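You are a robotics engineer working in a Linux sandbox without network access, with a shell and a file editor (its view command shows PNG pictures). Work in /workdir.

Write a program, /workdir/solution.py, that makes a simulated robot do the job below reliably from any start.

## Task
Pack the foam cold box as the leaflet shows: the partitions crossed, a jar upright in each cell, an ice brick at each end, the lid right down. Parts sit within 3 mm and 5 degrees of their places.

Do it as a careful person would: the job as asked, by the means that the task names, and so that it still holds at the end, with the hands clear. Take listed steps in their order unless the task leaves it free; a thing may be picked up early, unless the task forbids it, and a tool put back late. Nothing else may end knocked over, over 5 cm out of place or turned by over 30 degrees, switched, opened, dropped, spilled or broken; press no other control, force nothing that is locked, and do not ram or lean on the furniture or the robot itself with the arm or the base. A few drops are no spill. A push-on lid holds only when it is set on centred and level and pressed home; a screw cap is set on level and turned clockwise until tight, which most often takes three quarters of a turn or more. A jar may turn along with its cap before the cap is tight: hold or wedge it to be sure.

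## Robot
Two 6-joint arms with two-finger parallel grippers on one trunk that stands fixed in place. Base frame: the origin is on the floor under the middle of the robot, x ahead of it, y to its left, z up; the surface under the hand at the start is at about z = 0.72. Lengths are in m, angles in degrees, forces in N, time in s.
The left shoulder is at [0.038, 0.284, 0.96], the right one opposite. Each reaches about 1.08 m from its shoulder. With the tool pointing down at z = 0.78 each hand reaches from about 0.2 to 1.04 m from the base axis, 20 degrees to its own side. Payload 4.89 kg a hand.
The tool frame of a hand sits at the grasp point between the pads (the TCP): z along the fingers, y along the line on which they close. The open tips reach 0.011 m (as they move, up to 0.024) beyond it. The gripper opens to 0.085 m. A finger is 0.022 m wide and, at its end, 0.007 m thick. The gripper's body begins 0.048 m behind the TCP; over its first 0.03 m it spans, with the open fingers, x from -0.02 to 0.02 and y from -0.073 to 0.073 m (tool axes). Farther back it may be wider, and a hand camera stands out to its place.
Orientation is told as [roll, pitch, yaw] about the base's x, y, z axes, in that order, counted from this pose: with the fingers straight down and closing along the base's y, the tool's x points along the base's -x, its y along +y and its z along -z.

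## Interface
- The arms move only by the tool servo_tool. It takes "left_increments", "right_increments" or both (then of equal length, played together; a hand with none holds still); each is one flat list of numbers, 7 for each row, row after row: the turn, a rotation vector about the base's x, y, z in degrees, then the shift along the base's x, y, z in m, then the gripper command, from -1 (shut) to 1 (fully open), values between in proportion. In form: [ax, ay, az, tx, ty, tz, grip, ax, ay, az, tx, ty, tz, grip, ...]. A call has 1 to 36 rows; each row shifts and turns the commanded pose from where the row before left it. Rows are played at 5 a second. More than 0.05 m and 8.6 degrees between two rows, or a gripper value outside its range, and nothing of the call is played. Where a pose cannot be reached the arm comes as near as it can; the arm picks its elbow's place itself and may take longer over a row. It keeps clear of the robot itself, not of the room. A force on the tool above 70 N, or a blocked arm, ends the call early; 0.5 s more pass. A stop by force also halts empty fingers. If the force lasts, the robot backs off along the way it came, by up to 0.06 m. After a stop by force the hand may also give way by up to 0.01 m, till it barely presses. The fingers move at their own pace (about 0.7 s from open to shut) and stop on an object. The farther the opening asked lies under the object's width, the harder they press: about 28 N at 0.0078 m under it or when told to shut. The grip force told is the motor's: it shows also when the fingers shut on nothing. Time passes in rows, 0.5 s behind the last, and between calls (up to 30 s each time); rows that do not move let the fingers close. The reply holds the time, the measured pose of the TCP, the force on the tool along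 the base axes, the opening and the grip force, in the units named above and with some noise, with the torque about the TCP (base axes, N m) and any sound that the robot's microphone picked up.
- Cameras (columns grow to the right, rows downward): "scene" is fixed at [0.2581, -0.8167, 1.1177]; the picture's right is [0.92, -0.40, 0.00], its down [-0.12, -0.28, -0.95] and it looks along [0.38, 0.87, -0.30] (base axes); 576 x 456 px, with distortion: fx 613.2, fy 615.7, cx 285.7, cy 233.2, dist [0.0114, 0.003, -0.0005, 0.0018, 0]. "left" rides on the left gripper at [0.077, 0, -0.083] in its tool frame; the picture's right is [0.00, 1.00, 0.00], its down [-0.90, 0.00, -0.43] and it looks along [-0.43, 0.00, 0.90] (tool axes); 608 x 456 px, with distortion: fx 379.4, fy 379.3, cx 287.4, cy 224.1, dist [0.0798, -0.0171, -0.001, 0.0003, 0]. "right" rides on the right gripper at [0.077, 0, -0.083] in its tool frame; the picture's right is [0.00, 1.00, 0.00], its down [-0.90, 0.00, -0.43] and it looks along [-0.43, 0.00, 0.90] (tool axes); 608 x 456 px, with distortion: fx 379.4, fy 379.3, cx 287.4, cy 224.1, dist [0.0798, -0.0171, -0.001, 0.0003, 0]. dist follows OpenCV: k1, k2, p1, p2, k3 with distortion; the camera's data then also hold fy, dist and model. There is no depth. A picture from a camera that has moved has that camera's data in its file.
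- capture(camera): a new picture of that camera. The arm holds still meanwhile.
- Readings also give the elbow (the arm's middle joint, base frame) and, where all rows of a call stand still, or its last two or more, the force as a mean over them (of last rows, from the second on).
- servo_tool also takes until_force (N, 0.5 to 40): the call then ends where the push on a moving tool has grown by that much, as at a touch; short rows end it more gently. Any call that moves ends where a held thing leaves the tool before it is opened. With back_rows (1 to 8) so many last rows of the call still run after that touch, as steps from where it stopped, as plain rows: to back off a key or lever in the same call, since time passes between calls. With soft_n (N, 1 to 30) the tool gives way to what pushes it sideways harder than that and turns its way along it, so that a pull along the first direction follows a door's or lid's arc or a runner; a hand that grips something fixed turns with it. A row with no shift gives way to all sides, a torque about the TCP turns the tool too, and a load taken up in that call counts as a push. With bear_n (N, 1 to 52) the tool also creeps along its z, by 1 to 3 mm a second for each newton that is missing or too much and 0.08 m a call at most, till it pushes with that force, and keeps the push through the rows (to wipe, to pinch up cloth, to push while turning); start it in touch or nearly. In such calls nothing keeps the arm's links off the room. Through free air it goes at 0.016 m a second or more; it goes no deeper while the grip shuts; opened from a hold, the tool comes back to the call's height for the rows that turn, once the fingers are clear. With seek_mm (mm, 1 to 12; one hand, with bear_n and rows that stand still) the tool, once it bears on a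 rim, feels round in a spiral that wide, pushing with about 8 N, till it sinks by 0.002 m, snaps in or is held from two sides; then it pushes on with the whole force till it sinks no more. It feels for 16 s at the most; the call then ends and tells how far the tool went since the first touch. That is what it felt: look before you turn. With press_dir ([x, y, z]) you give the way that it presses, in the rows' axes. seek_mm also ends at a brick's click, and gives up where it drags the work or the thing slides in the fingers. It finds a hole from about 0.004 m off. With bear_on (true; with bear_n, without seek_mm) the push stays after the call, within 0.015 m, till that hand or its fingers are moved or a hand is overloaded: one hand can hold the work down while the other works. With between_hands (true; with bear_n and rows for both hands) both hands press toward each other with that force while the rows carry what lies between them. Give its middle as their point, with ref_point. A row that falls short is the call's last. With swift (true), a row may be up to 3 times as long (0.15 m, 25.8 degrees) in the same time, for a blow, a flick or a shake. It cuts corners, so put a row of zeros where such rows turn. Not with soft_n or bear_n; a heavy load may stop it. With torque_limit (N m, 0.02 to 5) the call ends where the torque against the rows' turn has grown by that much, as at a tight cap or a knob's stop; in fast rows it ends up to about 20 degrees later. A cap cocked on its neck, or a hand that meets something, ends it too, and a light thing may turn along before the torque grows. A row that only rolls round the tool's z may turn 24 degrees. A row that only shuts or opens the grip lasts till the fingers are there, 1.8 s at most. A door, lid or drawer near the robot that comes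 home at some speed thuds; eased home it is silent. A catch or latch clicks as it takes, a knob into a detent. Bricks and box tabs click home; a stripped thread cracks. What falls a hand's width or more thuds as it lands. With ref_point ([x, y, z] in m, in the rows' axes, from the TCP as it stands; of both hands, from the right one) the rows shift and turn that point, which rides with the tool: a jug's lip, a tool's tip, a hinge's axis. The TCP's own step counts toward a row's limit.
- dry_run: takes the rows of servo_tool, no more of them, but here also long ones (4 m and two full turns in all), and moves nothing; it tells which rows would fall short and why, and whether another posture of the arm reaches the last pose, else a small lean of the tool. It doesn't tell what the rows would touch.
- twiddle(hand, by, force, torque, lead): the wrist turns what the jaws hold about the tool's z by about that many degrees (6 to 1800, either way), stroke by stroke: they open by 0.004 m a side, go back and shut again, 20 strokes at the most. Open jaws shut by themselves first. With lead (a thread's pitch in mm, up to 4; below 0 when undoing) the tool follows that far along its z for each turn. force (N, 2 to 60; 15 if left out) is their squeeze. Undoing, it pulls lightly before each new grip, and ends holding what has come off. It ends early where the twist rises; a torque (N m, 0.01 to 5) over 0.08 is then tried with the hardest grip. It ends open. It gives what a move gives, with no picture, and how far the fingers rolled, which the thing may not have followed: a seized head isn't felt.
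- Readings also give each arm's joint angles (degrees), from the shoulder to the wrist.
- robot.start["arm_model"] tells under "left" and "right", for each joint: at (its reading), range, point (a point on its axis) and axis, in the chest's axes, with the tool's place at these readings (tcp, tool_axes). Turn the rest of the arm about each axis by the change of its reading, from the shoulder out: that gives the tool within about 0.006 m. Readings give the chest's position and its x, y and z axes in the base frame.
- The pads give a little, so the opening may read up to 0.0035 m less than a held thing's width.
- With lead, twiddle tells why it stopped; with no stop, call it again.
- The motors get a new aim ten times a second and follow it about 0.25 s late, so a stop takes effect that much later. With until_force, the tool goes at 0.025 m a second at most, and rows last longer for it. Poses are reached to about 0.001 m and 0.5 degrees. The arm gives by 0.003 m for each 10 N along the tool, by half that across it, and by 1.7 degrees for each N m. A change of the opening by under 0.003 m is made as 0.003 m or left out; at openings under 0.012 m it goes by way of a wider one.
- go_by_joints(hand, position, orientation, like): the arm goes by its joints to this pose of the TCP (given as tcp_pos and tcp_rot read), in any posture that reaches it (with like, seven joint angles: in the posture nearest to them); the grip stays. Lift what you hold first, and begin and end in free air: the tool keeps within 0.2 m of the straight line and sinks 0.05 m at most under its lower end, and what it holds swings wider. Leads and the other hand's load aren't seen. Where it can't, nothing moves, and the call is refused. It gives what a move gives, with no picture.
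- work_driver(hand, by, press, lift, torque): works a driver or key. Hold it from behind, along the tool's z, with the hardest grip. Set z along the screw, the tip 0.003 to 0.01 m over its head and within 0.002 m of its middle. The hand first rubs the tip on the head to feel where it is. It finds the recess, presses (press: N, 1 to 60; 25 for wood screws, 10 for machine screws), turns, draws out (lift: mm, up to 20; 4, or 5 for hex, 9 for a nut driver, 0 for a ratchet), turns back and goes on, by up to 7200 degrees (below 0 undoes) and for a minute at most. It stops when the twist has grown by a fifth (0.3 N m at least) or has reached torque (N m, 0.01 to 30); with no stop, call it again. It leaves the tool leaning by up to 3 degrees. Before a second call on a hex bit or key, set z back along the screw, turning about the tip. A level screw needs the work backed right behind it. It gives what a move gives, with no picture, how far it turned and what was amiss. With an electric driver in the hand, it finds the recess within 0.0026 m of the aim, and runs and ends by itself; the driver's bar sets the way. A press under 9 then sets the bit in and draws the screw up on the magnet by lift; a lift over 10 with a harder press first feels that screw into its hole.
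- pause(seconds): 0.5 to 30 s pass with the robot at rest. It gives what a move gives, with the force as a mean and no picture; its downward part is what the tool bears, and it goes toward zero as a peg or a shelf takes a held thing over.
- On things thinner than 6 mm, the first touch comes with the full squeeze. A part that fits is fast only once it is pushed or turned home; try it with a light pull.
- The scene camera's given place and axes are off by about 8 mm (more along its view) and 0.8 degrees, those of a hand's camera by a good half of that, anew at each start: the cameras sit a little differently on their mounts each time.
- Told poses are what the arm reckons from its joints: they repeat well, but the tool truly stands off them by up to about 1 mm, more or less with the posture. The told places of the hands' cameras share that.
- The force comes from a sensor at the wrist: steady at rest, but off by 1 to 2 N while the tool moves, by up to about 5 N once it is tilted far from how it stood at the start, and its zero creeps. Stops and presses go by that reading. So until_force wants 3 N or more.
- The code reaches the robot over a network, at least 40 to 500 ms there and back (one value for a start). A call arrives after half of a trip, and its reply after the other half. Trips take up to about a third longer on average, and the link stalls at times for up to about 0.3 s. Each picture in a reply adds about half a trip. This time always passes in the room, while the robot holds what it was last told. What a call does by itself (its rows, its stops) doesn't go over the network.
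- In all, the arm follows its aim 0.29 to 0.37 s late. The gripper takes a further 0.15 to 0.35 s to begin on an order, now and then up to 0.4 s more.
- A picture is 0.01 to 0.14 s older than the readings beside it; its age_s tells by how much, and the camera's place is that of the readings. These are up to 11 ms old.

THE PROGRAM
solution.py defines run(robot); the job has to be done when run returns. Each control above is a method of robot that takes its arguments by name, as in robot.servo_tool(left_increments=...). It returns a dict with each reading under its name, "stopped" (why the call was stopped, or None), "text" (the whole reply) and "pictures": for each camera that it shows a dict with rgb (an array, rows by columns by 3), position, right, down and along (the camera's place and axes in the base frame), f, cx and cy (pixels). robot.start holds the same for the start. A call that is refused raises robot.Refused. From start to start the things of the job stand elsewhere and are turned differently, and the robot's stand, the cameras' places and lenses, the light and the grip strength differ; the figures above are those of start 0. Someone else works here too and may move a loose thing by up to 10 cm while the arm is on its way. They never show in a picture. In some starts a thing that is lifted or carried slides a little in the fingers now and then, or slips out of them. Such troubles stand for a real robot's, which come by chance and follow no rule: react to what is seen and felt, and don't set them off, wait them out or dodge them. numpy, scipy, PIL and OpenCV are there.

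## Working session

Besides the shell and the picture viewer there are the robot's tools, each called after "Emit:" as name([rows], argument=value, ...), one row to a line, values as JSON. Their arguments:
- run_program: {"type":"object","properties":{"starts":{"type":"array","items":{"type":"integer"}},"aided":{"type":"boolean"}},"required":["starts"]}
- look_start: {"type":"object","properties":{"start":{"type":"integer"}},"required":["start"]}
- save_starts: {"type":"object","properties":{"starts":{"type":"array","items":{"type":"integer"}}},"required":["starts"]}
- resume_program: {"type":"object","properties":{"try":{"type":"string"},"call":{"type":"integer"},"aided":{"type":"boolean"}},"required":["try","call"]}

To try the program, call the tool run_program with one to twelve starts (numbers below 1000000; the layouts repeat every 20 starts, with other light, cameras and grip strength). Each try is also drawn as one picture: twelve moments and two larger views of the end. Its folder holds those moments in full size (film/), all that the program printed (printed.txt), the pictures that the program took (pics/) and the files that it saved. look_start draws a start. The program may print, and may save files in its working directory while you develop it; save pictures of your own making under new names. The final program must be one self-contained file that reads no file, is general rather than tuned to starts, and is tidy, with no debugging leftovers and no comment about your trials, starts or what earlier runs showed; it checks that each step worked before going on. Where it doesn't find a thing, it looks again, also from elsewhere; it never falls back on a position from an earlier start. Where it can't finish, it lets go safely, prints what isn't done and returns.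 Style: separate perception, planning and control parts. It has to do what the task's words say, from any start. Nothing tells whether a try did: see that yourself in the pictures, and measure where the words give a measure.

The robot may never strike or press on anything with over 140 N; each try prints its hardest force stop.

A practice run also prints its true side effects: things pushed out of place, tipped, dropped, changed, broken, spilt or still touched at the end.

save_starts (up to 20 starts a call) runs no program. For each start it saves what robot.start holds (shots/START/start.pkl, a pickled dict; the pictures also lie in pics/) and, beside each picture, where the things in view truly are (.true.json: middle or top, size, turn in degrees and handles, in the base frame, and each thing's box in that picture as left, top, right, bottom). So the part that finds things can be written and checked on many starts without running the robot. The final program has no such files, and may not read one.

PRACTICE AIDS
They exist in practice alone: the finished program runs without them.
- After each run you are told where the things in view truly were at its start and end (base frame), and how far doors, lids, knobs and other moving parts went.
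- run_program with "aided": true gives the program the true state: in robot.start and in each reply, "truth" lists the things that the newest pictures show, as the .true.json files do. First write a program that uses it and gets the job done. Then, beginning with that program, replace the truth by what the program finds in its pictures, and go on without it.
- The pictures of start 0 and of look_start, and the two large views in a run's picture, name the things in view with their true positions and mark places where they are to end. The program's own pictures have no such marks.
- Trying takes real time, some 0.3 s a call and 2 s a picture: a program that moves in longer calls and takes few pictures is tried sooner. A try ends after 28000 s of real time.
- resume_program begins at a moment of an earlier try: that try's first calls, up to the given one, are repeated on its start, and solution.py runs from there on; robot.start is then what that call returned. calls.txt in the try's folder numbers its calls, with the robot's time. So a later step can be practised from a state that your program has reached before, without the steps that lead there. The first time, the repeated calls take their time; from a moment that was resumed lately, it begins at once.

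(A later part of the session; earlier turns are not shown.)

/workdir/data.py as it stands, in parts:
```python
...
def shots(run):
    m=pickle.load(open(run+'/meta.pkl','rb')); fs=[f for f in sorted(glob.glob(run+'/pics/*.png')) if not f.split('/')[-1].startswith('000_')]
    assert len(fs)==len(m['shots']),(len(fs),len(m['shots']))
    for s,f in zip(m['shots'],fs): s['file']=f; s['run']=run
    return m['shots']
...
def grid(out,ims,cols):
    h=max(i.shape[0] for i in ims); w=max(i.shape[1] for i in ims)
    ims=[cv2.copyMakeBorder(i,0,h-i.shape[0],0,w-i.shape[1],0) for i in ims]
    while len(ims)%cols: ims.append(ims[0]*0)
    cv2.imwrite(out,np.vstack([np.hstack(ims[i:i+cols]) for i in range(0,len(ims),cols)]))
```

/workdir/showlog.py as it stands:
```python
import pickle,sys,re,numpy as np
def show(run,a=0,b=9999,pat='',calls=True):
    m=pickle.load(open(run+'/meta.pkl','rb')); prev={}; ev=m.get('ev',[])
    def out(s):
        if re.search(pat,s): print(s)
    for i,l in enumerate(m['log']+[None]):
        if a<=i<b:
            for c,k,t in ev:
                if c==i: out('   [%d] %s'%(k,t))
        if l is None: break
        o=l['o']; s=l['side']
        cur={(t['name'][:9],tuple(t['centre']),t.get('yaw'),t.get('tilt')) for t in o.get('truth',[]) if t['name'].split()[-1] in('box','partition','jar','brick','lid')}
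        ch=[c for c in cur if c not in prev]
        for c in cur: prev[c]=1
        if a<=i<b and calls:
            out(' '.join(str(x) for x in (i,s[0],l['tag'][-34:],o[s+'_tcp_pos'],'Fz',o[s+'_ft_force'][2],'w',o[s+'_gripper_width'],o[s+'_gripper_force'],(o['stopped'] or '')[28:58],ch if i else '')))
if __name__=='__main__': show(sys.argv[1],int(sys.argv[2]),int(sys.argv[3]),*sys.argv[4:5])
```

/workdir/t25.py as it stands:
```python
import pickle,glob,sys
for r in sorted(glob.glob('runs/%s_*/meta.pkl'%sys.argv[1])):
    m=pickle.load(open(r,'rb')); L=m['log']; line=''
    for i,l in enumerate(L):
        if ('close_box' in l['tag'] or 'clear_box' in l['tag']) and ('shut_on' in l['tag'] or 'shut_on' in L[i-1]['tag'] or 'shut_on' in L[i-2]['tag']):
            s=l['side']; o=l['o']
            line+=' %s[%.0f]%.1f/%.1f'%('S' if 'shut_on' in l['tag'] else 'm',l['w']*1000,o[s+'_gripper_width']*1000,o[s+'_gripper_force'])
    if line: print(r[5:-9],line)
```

```bash
cd /workdir && python3 showlog.py runs/020_start42 150 240 '^(?!.*dry)' | cut -c1-220; python3 t25.py 020_start42
```

```text
150 r look_into_box/look_from/move/play [0.6945, -0.0572, 0.9436] Fz -0.2 w 0.0849 0.1  []
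   [68] spot look_into_box box v0.65 s0.84 w0.80 err [-0.9, -0.3, 0.3, -0.2]
   [68] packed ice brick v1.00 s1.00 w1.00 err [-0.1, 0.1, 0.5, 0.3]
   [68] packed ice brick v1.00 s0.97 w0.96 err [-0.3, -0.2, 0.6, 1.0]
   [68] packed ice brick v1.00 s0.73 w0.71 err [-1.1, 1.8, 0.7, 0.4]
   [68] consensus ice brick 3 [(-90.3, -0.6), (-90.6, -0.4), (-89.1, 0.6)] True
   [68] packed ice brick v1.00 s1.00 w1.00 err [0.2, 0.2, 0.5, -0.0]
   [68] packed ice brick v1.00 s0.86 w0.82 err [-0.7, -0.8, 0.6, 0.1]
   [68] packed ice brick v1.00 s0.92 w0.91 err [-0.1, 0.7, 0.7, -0.5]
   [68] consensus ice brick 3 [(90.8, -0.5), (89.8, 0.0), (90.8, 0.0)] True
   [68] packed jar v1.00 s0.86 w0.79 err [1.1, -1.1, -0.0, 0.0]
   [68] packed jar v1.00 s0.73 w0.71 err [0.0, -0.2, 0.1, 0.0]
   [68] packed jar v1.00 s0.82 w0.77 err [-0.7, 1.7, 0.3, 0.0]
   [68] consensus jar 3 [(-36.5, 28.3), (-35.7, 29.3), (-34.3, 30.3)] True
   [68] packed jar v1.00 s0.93 w0.90 err [1.0, 0.8, 0.0, 0.0]
   [68] packed jar v1.00 s0.96 w0.95 err [-1.1, 0.0, 0.1, 0.0]
   [68] packed jar v1.00 s0.69 w0.69 err [-1.2, 0.1, 0.3, 0.0]
   [68] consensus jar 3 [(36.4, 28.6), (35.6, 30.4), (35.2, 31.0)] True
   [68] packed jar v1.00 s0.84 w0.78 err [-0.7, 0.0, 0.0, 0.0]
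   [68] packed jar v1.00 s0.98 w0.95 err [-1.1, -0.1, 0.1, 0.0]
   [68] packed jar v1.00 s0.87 w0.86 err [-1.1, 0.2, 0.3, 0.0]
   [68] consensus jar 3 [(-34.3, -30.8), (-34.5, -30.6), (-34.6, -30.3)] True
   [68] packed jar v1.00 s0.92 w0.91 err [-0.6, 1.0, -0.0, 0.0]
   [68] packed jar v1.00 s0.89 w0.85 err [-1.3, 0.7, 0.1, 0.0]
   [68] packed jar v1.00 s0.88 w0.84 err [-0.7, 0.9, 0.3, 0.0]
   [68] consensus jar 3 [(35.6, -30.8), (35.3, -30.4), (35.2, -30.5)] True
151 r close_box/use/park/move/play [0.4502, -0.42, 1.0507] Fz -0.2 w 0.0849 0.0  []
152 l e_box/find_box/look_from/move/play [0.7302, -0.0905, 0.9824] Fz 0.5 w 0.0852 0.1  []
   [69] spot close_box/find_box box v0.80 s0.78 w0.73 err [0.1, -0.1, -0.0, 0.1]
153 l x/take/measure/look_from/move/play [0.7852, 0.2518, 0.995] Fz 0.5 w 0.0852 0.0  []
154 l x/take/measure/look_from/move/play [0.8467, 0.2511, 0.985] Fz 0.2 w 0.0852 0.0  []
155 l x/take/measure/look_from/move/play [0.8467, 0.2512, 0.9852] Fz -0.2 w 0.0852 0.1  []
   [71] lid close_box/take/measure 2 (array([0.807, 0.25 , 0.759]), np.float64(0.0), (array([-0.2, -0.5, -0. ]), np.float64(0.2))) 0
156 l close_box/take/grasp/move/play [0.8067, 0.2504, 0.8803] Fz 0.5 w 0.0405 0.1  []
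157 l close_box/take/grasp/move/play [0.8069, 0.2502, 0.843] Fz 0.9 w 0.0405 0.1  []
   [72] refine grasp lid v0.53 s0.88 w0.78 err [0.6, -0.1, 0.2, 0.3]
158 l close_box/take/grasp/move/play [0.8067, 0.2503, 0.8382] Fz 1.2 w 0.0405 0.0  []
159 l /take/grasp/feel_toward/lower/play [0.8071, 0.2502, 0.7988] Fz 0.7 w 0.0405 0.1  []
160 l rasp/shut_on/set_opening/rest/play [0.807, 0.2501, 0.7991] Fz 1.4 w 0.0219 8.9  []
161 l close_box/take/rise/move/play [0.8072, 0.2504, 0.8944] Fz 0.6 w 0.0297 0.6  [('foam lid', (0.807, 0.251, 0.78), -91.0, 0)]
162 l se/move/check_load/holds/rest/play [0.8072, 0.2503, 0.8944] Fz 0.2 w 0.0195 0.1 : the held thing left the tool [('foam lid', (0.808, 0.251, 0.759), -91.0, 0)]
163 l se/move/check_load/holds/rest/play [0.8072, 0.2504, 0.8944] Fz 0.2 w 0.0195 0.0  []
   [72] PRINT Setback: the lid slipped out of the fingers.
164 l o_box/find_box/look_from/move/play [0.7299, -0.0922, 0.983] Fz -0.1 w 0.0852 0.0  []
   [73] spot look_into_box/find_box box v0.80 s0.79 w0.75 err [-0.1, -0.2, -0.0, 0.1]
165 l look_into_box/look_from/move/play [0.6939, -0.1252, 0.9434] Fz 1.4 w 0.0852 0.0  []
   [74] spot look_into_box box v0.63 s0.83 w0.76 err [-0.2, -0.3, 0.2, 0.2]
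166 l look_into_box/look_from/move/play [0.6945, -0.0571, 0.9439] Fz 0.8 w 0.0852 0.0  []
   [75] spot look_into_box box v0.65 s0.83 w0.82 err [-0.3, -0.5, 0.1, 0.1]
   [75] packed ice brick v1.00 s1.00 w1.00 err [0.5, -0.2, 0.5, 0.4]
   [75] packed ice brick v1.00 s0.92 w0.90 err [0.4, -0.6, 0.7, 1.1]
   [75] packed ice brick v1.00 s0.71 w0.70 err [-0.8, 1.2, 0.6, 0.7]
   [75] consensus ice brick 3 [(-90.3, -0.6), (-90.7, -0.5), (-89.1, 0.4)] True
   [75] packed ice brick v1.00 s1.00 w1.00 err [0.2, 0.0, 0.5, 0.2]
   [75] packed ice brick v1.00 s0.83 w0.80 err [-0.6, -1.1, 0.7, 0.2]
   [75] packed ice brick v1.00 s0.87 w0.84 err [-0.3, -0.2, 0.6, 0.9]
   [75] consensus ice brick 3 [(90.9, -0.5), (89.7, -0.0), (90.5, -0.3)] True
   [75] packed jar v1.00 s0.93 w0.91 err [0.6, -1.1, 0.0, 0.0]
   [75] packed jar v1.00 s0.71 w0.66 err [-0.4, -0.1, 0.2, 0.0]
   [75] packed jar v1.00 s0.82 w0.74 err [-0.7, 0.8, 0.1, 0.0]
   [75] consensus jar 3 [(-36.2, 29.3), (-35.2, 30.1), (-34.4, 30.2)] True
   [75] packed jar v1.00 s0.86 w0.84 err [0.2, -0.4, 0.0, 0.0]
   [75] packed jar v1.00 s0.98 w0.97 err [-0.7, -0.5, 0.2, 0.0]
   [75] packed jar v1.00 s0.65 w0.59 err [0.3, -1.0, 0.1, 0.0]
   [75] consensus jar 3 [(35.5, 29.6), (35.4, 30.3), (34.7, 29.1)] True
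   [75] packed jar v1.00 s0.87 w0.87 err [-0.5, 0.1, 0.0, 0.0]
   [75] packed jar v1.00 s0.91 w0.85 err [-0.7, -0.5, 0.2, 0.0]
   [75] packed jar v1.00 s0.92 w0.88 err [-1.0, -0.1, 0.1, 0.0]
   [75] consensus jar 3 [(-34.1, -30.6), (-34.7, -30.5), (-34.4, -30.5)] True
   [75] packed jar v1.00 s0.95 w0.93 err [-0.6, 0.7, 0.0, 0.0]
   [75] packed jar v1.00 s0.92 w0.92 err [-1.1, 0.6, 0.2, 0.0]
   [75] packed jar v1.00 s0.86 w0.77 err [-1.0, 0.6, 0.1, 0.0]
   [75] consensus jar 3 [(35.6, -30.6), (35.3, -30.3), (35.3, -30.5)] True
167 l x/take/measure/look_from/move/play [0.7851, 0.2516, 0.9959] Fz 0.1 w 0.0852 0.1  []
168 l x/take/measure/look_from/move/play [0.8467, 0.2508, 0.9859] Fz 0.3 w 0.0852 0.2  []
169 l x/take/measure/look_from/move/play [0.8468, 0.2507, 0.9861] Fz 0.5 w 0.0852 0.0  []
   [77] lid close_box/take/measure 2 (array([0.808, 0.251, 0.759]), np.float64(0.0), (array([-0.3, -0. ,  0.2]), np.float64(0.5))) 0
170 l close_box/take/grasp/move/play [0.808, 0.2507, 0.88] Fz 0.9 w 0.0405 0.0  []
171 l close_box/take/grasp/move/play [0.8077, 0.2506, 0.8429] Fz 0.4 w 0.0405 0.1  []
   [78] refine grasp lid v0.53 s0.88 w0.81 err [0.0, -0.2, -0.1, 0.5]
172 l close_box/take/grasp/move/play [0.8078, 0.2506, 0.8379] Fz 0.9 w 0.0405 0.0  []
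173 l /take/grasp/feel_toward/lower/play [0.8079, 0.2506, 0.7987] Fz 0.8 w 0.0405 0.0  []
174 l rasp/shut_on/set_opening/rest/play [0.8079, 0.2506, 0.799] Fz 1.0 w 0.0216 8.5  []
175 l close_box/take/rise/move/play [0.8077, 0.2505, 0.8946] Fz -0.4 w 0.0207 3.9  [('foam lid', (0.808, 0.251, 0.855), -91.0, 0)]
176 l close_box/move/play [0.7428, 0.2508, 0.8946] Fz 0.0 w 0.0207 3.7  [('foam lid', (0.743, 0.251, 0.855), -91.0, 0)]
   [78] PRINT Setback-dropper lid 5 17
177 l close_box/move/play [0.7433, -0.0928, 0.9344] Fz 0.5 w 0.0195 0.0  [('foam lid', (0.745, 0.095, 0.795), -90.0, 17)]
178 l ox/move/check_load/holds/rest/play [0.7433, -0.0928, 0.9344] Fz 0.3 w 0.0195 0.0  []
   [78] PRINT Setback: the lid slipped out of the fingers.
179 l ar_box/measure/look_from/move/play [0.737, -0.0062, 1.0362] Fz 0.0 w 0.0849 0.0  []
180 l ar_box/measure/look_from/move/play [0.7701, -0.0066, 1.031] Fz 0.3 w 0.0849 0.1  []
181 l ar_box/measure/look_from/move/play [0.7704, -0.0053, 1.0299] Fz 0.3 w 0.0849 0.1  []
   [80] lid clear_box/measure 2 (array([0.744, 0.094, 0.797]), np.float64(16.6), (array([-0.9, -1.1,  1.5]), np.float64(0.9))) 17
182 l ar_box/measure/look_from/move/play [0.7215, 0.098, 1.0324] Fz 0.5 w 0.0849 0.1  []
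183 l ar_box/measure/look_from/move/play [0.7857, 0.0993, 1.022] Fz 0.1 w 0.0849 0.1  []
184 l ar_box/measure/look_from/move/play [0.7848, 0.0989, 1.0227] Fz 0.3 w 0.0849 0.0  []
   [82] lid clear_box/measure 2 (array([0.745, 0.095, 0.796]), np.float64(16.5), (array([-0.4, -0.1,  0.7]), np.float64(0.8))) 17
185 l clear_box/grasp/move/play [0.7455, 0.1188, 0.8783] Fz 0.0 w 0.0396 0.1  []
186 l clear_box/grasp/move/play [0.7459, 0.1179, 0.876] Fz 0.7 w 0.0396 0.0  []
   [83] refine grasp lid v0.53 s0.88 w0.58 err [8.1, -0.1, 1.9, 0.8]
187 l clear_box/grasp/move/play [0.7461, 0.1174, 0.8713] Fz 0.9 w 0.0396 0.1  []
188 l r_box/grasp/feel_toward/lower/play [0.7463, 0.1056, 0.8325] Fz 0.9 w 0.0396 0.1  []
189 l rasp/shut_on/set_opening/rest/play [0.7463, 0.1059, 0.8335] Fz 2.5 w 0.0219 9.5  [('crab roe ', (0.774, -0.127, 0.77), -84.0, 0), ('foam lid', (0.746, 0.095, 0.797), -89.0, 18), ('blue ice ', (0.744, -0.001, 0.769)
190 l clear_box/put_back/rise/move/play [0.7458, 0.106, 0.9242] Fz -0.4 w 0.0201 0.1 : the held thing left the tool [('blue ice ', (0.745, -0.001, 0.769), -90.0, 0), ('foam lid', (0.746, 0.095, 0.797), -89.0, 17)]
191 l se/move/check_load/holds/rest/play [0.7458, 0.106, 0.9241] Fz -0.4 w 0.0201 0.0  [('foam lid', (0.746, 0.095, 0.796), -89.0, 17)]
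   [83] PRINT Setback: the lid slipped out of the fingers.
192 l ar_box/measure/look_from/move/play [0.7369, -0.0064, 1.035] Fz 0.2 w 0.0852 0.1  []
193 l ar_box/measure/look_from/move/play [0.7715, -0.0061, 1.0286] Fz -0.5 w 0.0852 0.1  []
194 l ar_box/measure/look_from/move/play [0.7706, -0.0048, 1.0285] Fz 0.4 w 0.0852 0.2  []
   [85] lid clear_box/measure 2 (array([0.745, 0.094, 0.797]), np.float64(16.6), (array([-0.5, -1.3,  1.4]), np.float64(0.1))) 17
195 l ar_box/measure/look_from/move/play [0.7236, 0.0973, 1.033] Fz 0.3 w 0.0852 0.1  []
196 l ar_box/measure/look_from/move/play [0.7862, 0.0981, 1.0247] Fz 0.3 w 0.0852 0.0  []
197 l ar_box/measure/look_from/move/play [0.7861, 0.0981, 1.0246] Fz -0.1 w 0.0852 0.0  []
   [87] lid clear_box/measure 2 (array([0.746, 0.095, 0.796]), np.float64(16.4), (array([ 0.3, -0.5,  0.4]), np.float64(-0.0))) 17
198 l clear_box/grasp/move/play [0.7487, 0.1185, 0.8778] Fz 0.6 w 0.0399 0.0  []
199 l clear_box/grasp/move/play [0.7487, 0.1185, 0.8768] Fz 0.4 w 0.0399 0.1  []
   [88] refine grasp lid v0.53 s0.87 w0.60 err [8.0, -0.4, 1.9, 0.0]
200 l clear_box/grasp/move/play [0.7479, 0.1182, 0.8726] Fz 0.6 w 0.0399 0.0  []
201 l r_box/grasp/feel_toward/lower/play [0.7472, 0.1069, 0.8334] Fz 0.6 w 0.0399 0.1  []
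202 l rasp/shut_on/set_opening/rest/play [0.7474, 0.1071, 0.8339] Fz 1.2 w 0.0225 9.9  [('crab roe ', (0.712, -0.056, 0.77), -84.0, 0), ('blue ice ', (0.743, -0.182, 0.769), -89.0, 0), ('blue ice ', (0.746, -0.001, 0.769
203 l clear_box/put_back/rise/move/play [0.7472, 0.1062, 0.9249] Fz -1.2 w 0.0177 21.1  [('foam lid', (0.747, 0.094, 0.887), -89.0, 18)]
204 l clear_box/put_back/move/play [0.751, 0.1155, 0.922] Fz 0.0 w 0.0201 0.0 : the held thing left the tool [('blue ice ', (0.744, -0.002, 0.769), -89.0, 0), ('foam lid', (0.738, 0.088, 0.798), -89.0, 18)]
205 l ck/move/check_load/holds/rest/play [0.751, 0.1154, 0.9218] Fz 0.1 w 0.0201 0.0  [('foam lid', (0.739, 0.088, 0.797), -89.0, 18)]
   [88] PRINT Setback: the lid slipped out of the fingers.
206 l ar_box/measure/look_from/move/play [0.737, -0.0061, 1.0349] Fz 0.2 w 0.0852 0.0  []
207 l ar_box/measure/look_from/move/play [0.7711, -0.006, 1.0298] Fz 0.5 w 0.0852 0.1  []
208 l ar_box/measure/look_from/move/play [0.771, -0.0041, 1.0287] Fz -0.2 w 0.0852 0.1  []
   [90] lid clear_box/measure 2 (array([0.739, 0.087, 0.798]), np.float64(18.0), (array([-0.2, -1.1,  1.2]), np.float64(0.8))) 18
209 l ar_box/measure/look_from/move/play [0.7167, 0.0903, 1.0333] Fz 0.2 w 0.0852 0.1  []
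210 l ar_box/measure/look_from/move/play [0.7815, 0.0927, 1.0242] Fz 0.5 w 0.0852 0.1  []
211 l ar_box/measure/look_from/move/play [0.781, 0.0926, 1.0238] Fz -0.3 w 0.0852 0.0  []
   [92] lid clear_box/measure 2 (array([0.739, 0.088, 0.797]), np.float64(17.8), (array([ 0.4, -0.3,  0.2]), np.float64(0.7))) 18
212 l clear_box/grasp/move/play [0.7389, 0.1141, 0.8767] Fz 0.2 w 0.0408 0.0  []
213 l clear_box/grasp/move/play [0.7389, 0.1141, 0.8767] Fz 0.0 w 0.0408 0.0  []
   [93] refine grasp lid v0.53 s0.85 w0.49 err [8.6, 1.2, 1.5, 0.6]
214 l clear_box/grasp/move/play [0.7393, 0.1129, 0.8718] Fz 0.1 w 0.0405 0.0  []
215 l r_box/grasp/feel_toward/lower/play [0.7402, 0.1002, 0.8335] Fz 0.0 w 0.0408 0.2  []
216 l rasp/shut_on/set_opening/rest/play [0.7403, 0.1007, 0.8341] Fz 0.7 w 0.0216 8.5  [('crab roe ', (0.712, -0.057, 0.77), -84.0, 0), ('foam lid', (0.741, 0.088, 0.798), -89.0, 19)]
217 l clear_box/put_back/rise/move/play [0.7401, 0.1008, 0.9254] Fz -1.1 w 0.0213 3.3  [('foam lid', (0.741, 0.088, 0.889), -88.0, 19)]
218 l clear_box/put_back/move/play [0.8085, 0.2508, 0.8921] Fz 0.0 w 0.0213 3.0  [('foam lid', (0.808, 0.25, 0.854), -90.0, 1)]
219 l clear_box/put_back/lower/play [0.8091, 0.2507, 0.796] Fz -0.2 w 0.0213 4.6 ): the force on the tool chang [('foam lid', (0.809, 0.25, 0.76), -90.0, 0)]
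220 l _back/let_go/set_opening/rest/play [0.8091, 0.2507, 0.7962] Fz 0.2 w 0.0399 0.0  [('foam lid', (0.809, 0.25, 0.759), -90.0, 0)]
221 l /find_box/look_from/rise/move/play [0.8086, 0.2506, 0.8804] Fz -0.1 w 0.0399 0.1  []
222 l o_box/find_box/look_from/move/play [0.7306, -0.0923, 0.9834] Fz 0.5 w 0.0852 0.0  []
   [94] spot look_into_box/find_box box v0.82 s0.81 w0.79 err [0.7, -0.3, -0.0, 0.2]
223 l look_into_box/look_from/move/play [0.6947, -0.1274, 0.9441] Fz 0.9 w 0.0852 0.0  []
   [95] spot look_into_box box v0.66 s0.83 w0.78 err [0.7, -0.7, 0.2, 0.3]
224 l look_into_box/look_from/move/play [0.6948, -0.0593, 0.9442] Fz 0.5 w 0.0852 0.1  []
   [96] spot look_into_box box v0.66 s0.84 w0.82 err [0.6, -0.6, 0.1, 0.3]
   [96] packed ice brick v1.00 s1.00 w1.00 err [0.6, -0.9, 0.5, -0.4]
   [96] packed ice brick v1.00 s0.93 w0.92 err [0.1, -1.1, 0.7, 0.3]
   [96] packed ice brick v1.00 s0.73 w0.72 err [-0.6, 0.6, 0.6, -0.1]
   [96] consensus ice brick 3 [(-90.2, -0.5), (-90.5, -0.4), (-88.8, 0.4)] True
   [96] packed ice brick v1.00 s1.00 w1.00 err [-0.5, -0.1, 0.5, 0.3]
   [96] packed ice brick v1.00 s0.85 w0.82 err [-1.5, -1.2, 0.7, 0.5]
   [96] packed ice brick v1.00 s0.91 w0.91 err [-1.3, 0.3, 0.6, 0.0]
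   [96] consensus ice brick 3 [(90.6, -1.2), (89.5, -0.8), (90.8, -0.6)] True
   [96] packed jar v1.00 s0.88 w0.80 err [0.3, -2.0, 0.0, 0.0]
   [96] packed jar v1.00 s0.76 w0.74 err [-0.4, -0.8, 0.2, 0.0]
   [96] packed jar v1.00 s0.80 w0.70 err [-0.6, 0.6, 0.1, 0.0]
   [96] consensus jar 3 [(-36.1, 29.5), (-35.0, 29.9), (-33.7, 30.2)] True
   [96] packed jar v1.00 s0.90 w0.86 err [2.0, 0.3, 0.0, 0.0]
   [96] packed jar v1.00 s0.91 w0.85 err [-0.5, 0.1, 0.2, 0.0]
   [96] packed jar v1.00 s0.65 w0.58 err [-0.6, 0.6, 0.1, 0.0]
   [96] consensus jar 3 [(36.1, 28.5), (35.9, 30.5), (36.3, 30.8)] True
   [96] packed jar v1.00 s0.87 w0.85 err [-0.6, 0.7, -0.0, 0.0]
   [96] packed jar v1.00 s0.93 w0.89 err [-1.1, -0.1, 0.2, 0.0]
   [96] packed jar v1.00 s0.92 w0.91 err [-0.8, -0.2, 0.1, 0.0]
   [96] consensus jar 3 [(-33.6, -30.6), (-34.6, -30.4), (-34.7, -30.6)] True
   [96] packed jar v1.00 s0.92 w0.89 err [-0.8, 0.1, 0.0, 0.0]
   [96] packed jar v1.00 s0.92 w0.92 err [-1.5, 0.0, 0.2, 0.0]
   [96] packed jar v1.00 s0.86 w0.77 err [-1.1, 0.4, 0.1, 0.0]
   [96] consensus jar 3 [(35.7, -30.7), (35.5, -30.4), (35.8, -30.7)] True
225 l x/take/measure/look_from/move/play [0.7868, 0.2512, 0.9959] Fz 0.3 w 0.0852 0.0  []
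226 l x/take/measure/look_from/move/play [0.8481, 0.2503, 0.9868] Fz -0.1 w 0.0852 0.1  []
227 l x/take/measure/look_from/move/play [0.8472, 0.2504, 0.9866] Fz 0.0 w 0.0852 0.1  []
   [98] lid close_box/take/measure 2 (array([0.809, 0.25 , 0.759]), np.float64(0.0), (array([-0.1,  0.1,  0.2]), np.float64(0.1))) 0
228 l close_box/take/grasp/move/play [0.8084, 0.2507, 0.8805] Fz 0.1 w 0.0405 0.1  []
229 l close_box/take/grasp/move/play [0.8085, 0.2508, 0.8437] Fz 0.4 w 0.0405 0.1  []
   [99] refine grasp lid v0.53 s0.87 w0.87 err [-0.0, 0.1, 0.3, 0.2]
230 l close_box/take/grasp/move/play [0.8087, 0.2508, 0.8385] Fz 0.5 w 0.0405 0.0  []
231 l /take/grasp/feel_toward/lower/play [0.8085, 0.2506, 0.7987] Fz 0.7 w 0.0405 0.1  []
232 l rasp/shut_on/set_opening/rest/play [0.8085, 0.2507, 0.7991] Fz 0.8 w 0.0213 3.5  []
233 l close_box/take/rise/move/play [0.8086, 0.2506, 0.8947] Fz -0.8 w 0.0213 3.9  [('foam lid', (0.809, 0.25, 0.855), -90.0, 0)]
234 l close_box/move/play [0.7425, 0.2512, 0.8947] Fz -0.4 w 0.0213 4.1  [('foam lid', (0.743, 0.251, 0.854), -90.0, 0)]
   [99] PRINT Setback-dropper lid 3 17
235 l close_box/move/play [0.7426, -0.0918, 0.9347] Fz 0.5 w 0.0201 0.0  [('blue ice ', (0.743, -0.183, 0.769), -89.0, 0), ('foam lid', (0.741, 0.158, 0.764), -90.0, 5), ('foam cold', (0.743, -0.093, 0.755), -90.0, 0)]
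236 l ox/move/check_load/holds/rest/play [0.7426, -0.0918, 0.9347] Fz 0.3 w 0.0201 0.1  []
   [99] PRINT Setback: the lid slipped out of the fingers.
237 l park/move/play [0.4502, 0.4205, 1.0511] Fz 0.1 w 0.0201 0.1  []
   [99] PRINT Not in place: lid.
```

```bash
cd /workdir && python3 showlog.py runs/020_start45 236 300 '^(?!.*dry)' | cut -c1-260; cat data.py; cat t26.py
```

```text
   [95] PRINT Setback-dropper lid 3 18
236 l close_box/move/play [0.7422, 0.0096, 0.9342] Fz 0.3 w 0.0199 0.1  [('foam lid', (0.751, 0.276, 0.789), -102.0, 12)]
237 l ox/move/check_load/holds/rest/play [0.7422, 0.0096, 0.9342] Fz 0.1 w 0.0199 0.1  []
   [95] PRINT Setback: the lid slipped out of the fingers.
238 l ar_box/measure/look_from/move/play [0.7382, 0.1117, 1.0355] Fz 0.1 w 0.0853 0.1  []
239 l ar_box/measure/look_from/move/play [0.7835, 0.0836, 1.0271] Fz 0.2 w 0.0853 0.0  []
240 l ar_box/measure/look_from/move/play [0.7835, 0.0837, 1.0271] Fz -0.3 w 0.0853 0.0  []
   [97] lid clear_box/measure 2 False 12
241 l o_box/find_box/look_from/move/play [0.7315, 0.0163, 0.9825] Fz 0.5 w 0.0853 0.0  []
   [98] spot look_into_box/find_box box v0.81 s0.76 w0.71 err [0.2, 0.4, 0.1, -0.0]
242 l look_into_box/look_from/move/play [0.6828, 0.0065, 0.9434] Fz 0.8 w 0.0853 0.1  []
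   [99] spot look_into_box box v0.62 s0.86 w0.67 err [0.3, 0.5, 0.3, -0.0]
243 l look_into_box/look_from/move/play [0.7189, 0.0641, 0.9428] Fz 0.1 w 0.0853 0.1  []
   [100] spot look_into_box box v0.65 s0.86 w0.81 err [0.2, 0.9, 0.1, -0.0]
   [100] packed ice brick v1.00 s1.00 w1.00 err [1.0, -0.5, 0.5, -0.2]
   [100] packed ice brick v1.00 s0.94 w0.94 err [1.2, -0.9, 0.7, 0.1]
   [100] packed ice brick v1.00 s0.79 w0.77 err [0.6, 0.7, 0.6, -0.1]
   [100] consensus ice brick 3 [(-91.0, -0.8), (-91.3, -0.8), (-89.8, 0.2)] True
   [100] packed ice brick v1.00 s1.00 w1.00 err [0.7, 0.2, 0.5, 0.4]
   [100] packed ice brick v1.00 s0.83 w0.82 err [0.3, -0.9, 0.8, 0.4]
   [100] packed ice brick v1.00 s0.95 w0.85 err [0.7, -0.3, 0.6, 0.1]
   [100] consensus ice brick 3 [(90.2, -0.7), (89.3, -0.2), (89.8, -0.2)] True
   [100] packed jar v1.00 s0.95 w0.95 err [0.5, -1.9, 0.0, 0.0]
   [100] packed jar v1.00 s0.74 w0.68 err [0.0, -0.6, 0.3, 0.0]
   [100] packed jar v1.00 s0.98 w0.97 err [0.9, 0.4, 0.1, 0.0]
   [100] consensus jar 3 [(-36.4, 28.9), (-35.4, 30.1), (-34.2, 30.3)] True
   [100] packed jar v1.00 s0.95 w0.92 err [2.8, -0.5, 0.0, 0.0]
   [100] packed jar v1.00 s0.91 w0.87 err [0.6, -1.0, 0.3, 0.0]
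   [100] packed jar v1.00 s0.82 w0.75 err [0.9, -0.2, 0.1, 0.0]
   [100] consensus jar 3 [(35.2, 28.5), (33.7, 30.1), (34.4, 30.7)] True
   [100] packed jar v1.00 s0.86 w0.84 err [0.9, 0.5, -0.0, 0.0]
   [100] packed jar v1.00 s0.98 w0.96 err [0.6, -0.1, 0.3, 0.0]
   [100] packed jar v1.00 s0.95 w0.93 err [0.9, 0.1, 0.1, 0.0]
   [100] consensus jar 3 [(-34.5, -31.8), (-35.1, -31.7), (-34.8, -31.5)] True
   [100] packed jar v1.00 s0.97 w0.97 err [0.9, 0.6, 0.0, 0.0]
   [100] packed jar v1.00 s0.97 w0.95 err [0.8, 0.3, 0.3, 0.0]
   [100] packed jar v1.00 s0.95 w0.92 err [1.2, 0.4, 0.1, 0.0]
   [100] consensus jar 3 [(34.7, -31.0), (34.5, -30.9), (34.7, -30.8)] True
244 l ghtings/survey/look_from/move/play [0.747, 0.3006, 1.0961] Fz -0.1 w 0.0853 0.0  []
   [101] lid close_box/take/sightings/seek_fallen 1 (array([0.752, 0.276, 0.79 ]), np.float64(12.2), (array([0.5, 0.2, 0.8]), np.float64(0.4))) 12
245 l x/take/measure/look_from/move/play [0.7316, 0.2836, 1.0251] Fz 0.7 w 0.0853 0.0  []
246 l x/take/measure/look_from/move/play [0.8122, 0.2672, 1.0125] Fz -0.1 w 0.0853 0.1  []
247 l x/take/measure/look_from/move/play [0.8123, 0.267, 1.0124] Fz 0.3 w 0.0853 0.1  []
   [103] lid close_box/take/measure 2 (array([0.752, 0.276, 0.789]), np.float64(12.0), (array([0.7, 0. , 0.2]), np.float64(0.4))) 12
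248 l close_box/take/grasp/move/play [0.7606, 0.2923, 0.8792] Fz 0.1 w 0.0399 0.0  []
249 l close_box/take/grasp/move/play [0.7608, 0.2911, 0.8718] Fz 0.5 w 0.0399 0.0  []
   [104] refine grasp lid v0.53 s0.92 w0.90 err [6.1, -1.5, 0.4, 0.4]
250 l close_box/take/grasp/move/play [0.7596, 0.2903, 0.8663] Fz 0.3 w 0.0399 0.1  []
251 l /take/grasp/feel_toward/lower/play [0.7551, 0.2832, 0.8272] Fz 0.3 w 0.0399 0.0  []
252 l rasp/shut_on/set_opening/rest/play [0.755, 0.2832, 0.8271] Fz 0.4 w 0.0225 8.8  []
253 l close_box/take/rise/move/play [0.7549, 0.2833, 0.9197] Fz -0.7 w 0.0212 2.2  [('foam lid', (0.75, 0.276, 0.881), -102.0, 12)]
254 l close_box/move/play [0.7425, 0.2701, 0.894] Fz 0.2 w 0.0212 2.9  [('foam lid', (0.742, 0.27, 0.855), -102.0, 0)]
   [104] PRINT Setback-dropper lid 2 14
255 l close_box/move/play [0.7424, 0.0096, 0.9332] Fz 0.1 w 0.0199 0.0  [('crab roe ', (0.734, 0.054, 0.77), -117.0, 0), ('foam lid', (0.74, 0.198, 0.801), -114.0, 17)]
256 l ox/move/check_load/holds/rest/play [0.7424, 0.0096, 0.9332] Fz -0.1 w 0.0199 0.0  []
   [104] PRINT Setback: the lid slipped out of the fingers.
257 l ar_box/measure/look_from/move/play [0.7386, 0.1123, 1.0356] Fz -0.3 w 0.0853 0.1  []
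258 l ar_box/measure/look_from/move/play [0.7841, 0.0834, 1.027] Fz -0.5 w 0.0853 0.1  []
259 l ar_box/measure/look_from/move/play [0.7836, 0.0838, 1.0261] Fz 0.2 w 0.0853 0.1  []
   [106] lid clear_box/measure 2 False 17
260 l o_box/find_box/look_from/move/play [0.732, 0.0165, 0.9829] Fz 0.0 w 0.0853 0.0  []
   [107] spot look_into_box/find_box box None
261 l ox/box_guesses/look_from/move/play [0.6477, 0.0198, 1.0965] Fz -0.2 w 0.0853 0.1  []
262 l o_box/find_box/look_from/move/play [0.7327, 0.0168, 0.9825] Fz -0.2 w 0.0853 0.0  []
   [109] spot look_into_box/find_box box None
263 l o_box/find_box/look_from/move/play [0.7161, -0.0215, 0.9833] Fz -0.2 w 0.0853 0.1  []
   [110] spot look_into_box/find_box box None
264 l ox/box_guesses/look_from/move/play [0.4676, 0.0198, 1.0965] Fz -0.4 w 0.0853 0.1  []
265 l o_box/find_box/look_from/move/play [0.7322, 0.0169, 0.9833] Fz 0.0 w 0.0853 0.0  []
   [112] spot look_into_box/find_box box None
266 l o_box/find_box/look_from/move/play [0.7147, -0.0128, 0.9831] Fz -0.3 w 0.0853 0.1  []
   [113] spot look_into_box/find_box box None
267 l ox/box_guesses/look_from/move/play [0.8078, 0.0596, 1.0966] Fz -0.5 w 0.0853 0.0  []
268 l o_box/find_box/look_from/move/play [0.732, 0.0156, 0.9831] Fz -0.3 w 0.0853 0.0  []
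   [115] spot look_into_box/find_box box None
269 l ox/box_guesses/look_from/move/play [0.5876, 0.3001, 1.0968] Fz -0.1 w 0.0853 0.0  []
270 l ox/box_guesses/look_from/move/play [0.7472, 0.2999, 1.0964] Fz -0.2 w 0.0853 0.0  []
271 l ox/box_guesses/look_from/move/play [0.4274, 0.3003, 1.0963] Fz -0.2 w 0.0853 0.0  []
272 l ox/box_guesses/look_from/move/play [0.6471, 0.5405, 1.0964] Fz -0.3 w 0.0853 0.1  []
   [119] PRINT Setback: the box is not to be seen.
273 l ar_box/measure/look_from/move/play [0.7383, 0.1125, 1.036] Fz -0.3 w 0.0853 0.0  []
274 l ar_box/measure/look_from/move/play [0.7835, 0.0837, 1.027] Fz -0.2 w 0.0853 0.1  []
275 l ar_box/measure/look_from/move/play [0.7835, 0.0838, 1.027] Fz -0.3 w 0.0853 0.0  []
   [121] lid clear_box/measure 2 False 17
276 l o_box/find_box/look_from/move/play [0.7309, 0.017, 0.9823] Fz -0.2 w 0.0853 0.0  []
   [122] spot look_into_box/find_box box None
277 l ox/box_guesses/look_from/move/play [0.6473, 0.0206, 1.0959] Fz -0.5 w 0.0853 0.1  []
278 l o_box/find_box/look_from/move/play [0.732, 0.0167, 0.982] Fz -0.1 w 0.0853 0.0  []
   [124] spot look_into_box/find_box box None
279 l o_box/find_box/look_from/move/play [0.7156, -0.0211, 0.9817] Fz -0.1 w 0.0853 0.0  []
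   [125] spot look_into_box/find_box box None
280 l ox/box_guesses/look_from/move/play [0.4669, 0.02, 1.0961] Fz -0.4 w 0.0853 0.1  []
281 l o_box/find_box/look_from/move/play [0.7318, 0.0172, 0.9821] Fz -0.1 w 0.0853 0.1  []
   [127] spot look_into_box/find_box box None
282 l o_box/find_box/look_from/move/play [0.7062, -0.0255, 0.9828] Fz -0.6 w 0.0853 0.0  []
   [128] spot look_into_box/find_box box None
283 l ox/box_guesses/look_from/move/play [0.8072, 0.0603, 1.096] Fz -0.4 w 0.0853 0.1  []
284 l o_box/find_box/look_from/move/play [0.7316, 0.0163, 0.982] Fz -0.3 w 0.0853 0.1  []
   [130] spot look_into_box/find_box box None
285 l ox/box_guesses/look_from/move/play [0.587, 0.2999, 1.0962] Fz -0.4 w 0.0853 0.0  []
286 l ox/box_guesses/look_from/move/play [0.7477, 0.2998, 1.0957] Fz -0.5 w 0.0853 0.1  []
287 l ox/box_guesses/look_from/move/play [0.427, 0.3004, 1.0961] Fz -0.6 w 0.0853 0.1  []
288 l ox/box_guesses/look_from/move/play [0.6474, 0.5399, 1.0962] Fz -0.4 w 0.0853 0.1  []
   [134] PRINT Setback: the box is not to be seen.
289 l park/move/play [0.4499, 0.42, 1.0496] Fz 0.0 w 0.0853 0.0  []
   [134] PRINT Not in place: lid.
import pickle,glob,cv2,numpy as np
def shots(run):
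    m=pickle.load(open(run+'/meta.pkl','rb')); fs=[f for f in sorted(glob.glob(run+'/pics/*.png')) if not f.split('/')[-1].startswith('000_')]
    assert len(fs)==len(m['shots']),(len(fs),len(m['shots']))
    for s,f in zip(m['shots'],fs): s['file']=f; s['run']=run
    return m['shots']
def pic(s): return dict(s['pic'],rgb=cv2.imread(s['file'])[:,:,::-1].copy())
def grid(out,ims,cols):
    h=max(i.shape[0] for i in ims); w=max(i.shape[1] for i in ims)
    ims=[cv2.copyMakeBorder(i,0,h-i.shape[0],0,w-i.shape[1],0) for i in ims]
    while len(ims)%cols: ims.append(ims[0]*0)
    cv2.imwrite(out,np.vstack([np.hstack(ims[i:i+cols]) for i in range(0,len(ims),cols)]))
from t24 import aim,CASES
from dev import *
import sys,multiprocessing as mp
def job(a):
    run,ks,d,rad=a
    S=[shots(run)[k] for k in ks]; V=[mkview(s,s['mount']) for s in S]; T=[t for t in S[0]['truth'] if t['name']=='foam lid']
    t0=time.time(); p=find_lid(V,aim(S[0],d),rad)
    vis=T and judge(LID,truths(T,LID)[0],V[0]).visible
    h='%s %s %s vis %s '%(run[5:],ks,S[0]['name'][-24:],vis and round(vis,2))
    if p is None: return h+('none' if not vis or vis<.6 else 'MISSED')
    if not T or np.linalg.norm(apply(p,(0,0,.03))-T[0]['centre'])>.02: return h+'FALSE %s %.0f'%(p[:3,3].round(3),tilt_of(p))
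    t=T[0]; return h+'err %s yaw %.1f tilt %.1f/%d %.1fs'%(((apply(p,(0,0,.03))-t['centre'])*1000).round(1),wrap(yaw_of(p)-t['yaw']),tilt_of(p),t['tilt'],time.time()-t0)
if __name__=='__main__':
    if sys.argv[1]=='pairs':
        A=[('runs/017_start%d'%st,[k,k+2],.42,.16) for st,k in CASES]
        for r in sorted(glob.glob('runs/01[167]_*')):
            A+=[(r,[k],.29,.16) for k,s in enumerate(shots(r)) if 'close_box/take/measure' in s['name']][:1]
    else:
        A=[];seen=set()
        for r in sorted(glob.glob('runs/01[17]_*')):
            for k,s in enumerate(shots(r)):
                key=(r,s['side'],tuple(s['tcp'][:2,3].round(1)))
                if 'survey' in s['name'] and key not in seen: seen.add(key); A.append((r,[k],.42,.28))
        print(len(A)); A=A[::int(sys.argv[2])]
    with mp.Pool(2) as P:
        for r in P.imap(job,A): print(r,flush=True)
```

```bash
cd /workdir && python3 -c "
from data import *
S=shots('runs/020_start45')
grid('tmp/a.png',[cv2.imread(S[k]['file']) for k in (96,97,105,106,107,108)],3)
"; cat dev.py
```

```text
import glob,time
exec(''.join(open(f).read() for f in sorted(glob.glob('/workdir/src/[abc]_*.py'))))
from data import *
NAMES={'foam cold box':BOX,'foam lid':LID,'short partition':SHORT_CARD,'long partition':LONG_CARD,'crab roe jar':JAR,'blue ice brick':BRICK}
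def truths(T,shape):
    out=[]
    for t in T:
        if NAMES.get(t['name']) is shape:
            c=t['centre']; out.append(upright(c[0],c[1],c[2]-t['size'][2]/2,t['yaw']+(90 if shape is BRICK else 0)))
    return out
def mkview(s,mount=np.eye(4)):
    v=View(pic(s),mount); v.hide_fingers(s['tcp'],s['w']); return v
def err(p,t):
    d=relative(t,p); return np.r_[d[:3,3]*1000,wrap(yaw_of(d)),tilt_of(d)].round(1)
def draw(v,fits,k=1.0,text='',crop=None):
    im=v.rgb[:,:,::-1]; im=(np.clip(im/np.percentile(im,99.5),0,1)**.7*255).astype(np.uint8)
    im=im.copy(); im[v.clear<.5]=im[v.clear<.5]//2+np.uint8([40,0,40])
    o=np.zeros(2)
    if crop: im=im[crop[1]:crop[3],crop[0]:crop[2]]; o=np.array(crop[:2])
    im=cv2.resize(im,None,fx=k,fy=k,interpolation=cv2.INTER_CUBIC)
    for f in fits:
        for p,ok in zip(v.project(apply(f.pose,f.edges.points)),f.edges.found):
            cv2.circle(im,tuple(np.round(((p-o+.5)*k-.5)*8).astype(int)),8,(0,255,0) if ok else (0,0,255),-1,cv2.LINE_AA,3)
    cv2.putText(im,text,(3,14),0,.5,(0,255,255)); return im
def calib_run(S,side,verbose=False):
    vs=[];fs=[];m=np.eye(4); ss=[]
    for s in S:
        if s['side']==side and s['name'].startswith('cal'):
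            v=mkview(s,m); t=truths(s['truth'],BOX)[0]
            c=[f for dz in ((-.012,-.008,-.004,0,.004,.008,.012) if not vs else (-.003,0,.003)) for f in detect(BOX,v,t[:3,3],0.03,yaws=yaw_of(t)+np.arange(-3,4,1.5),rest=TABLE+dz,leeway=FREE,most=1)]
            f=max(c,key=lambda f:f.support)
            if verbose: print(s['name'],err(f.pose,t),round(f.visible,2),sorted([round(g.support,2) for g in c])[::-1])
            vs.append(v); fs.append(f); ss.append(s)
            m,b,rms=calibrate(vs,fs)
    if verbose: print(side,(m[:3,3]*1000).round(1),Rotation.from_matrix(m[:3,:3]).as_rotvec(degrees=True).round(2),err(b,t),round(rms,2))
    return m,b,vs,fs,ss
```

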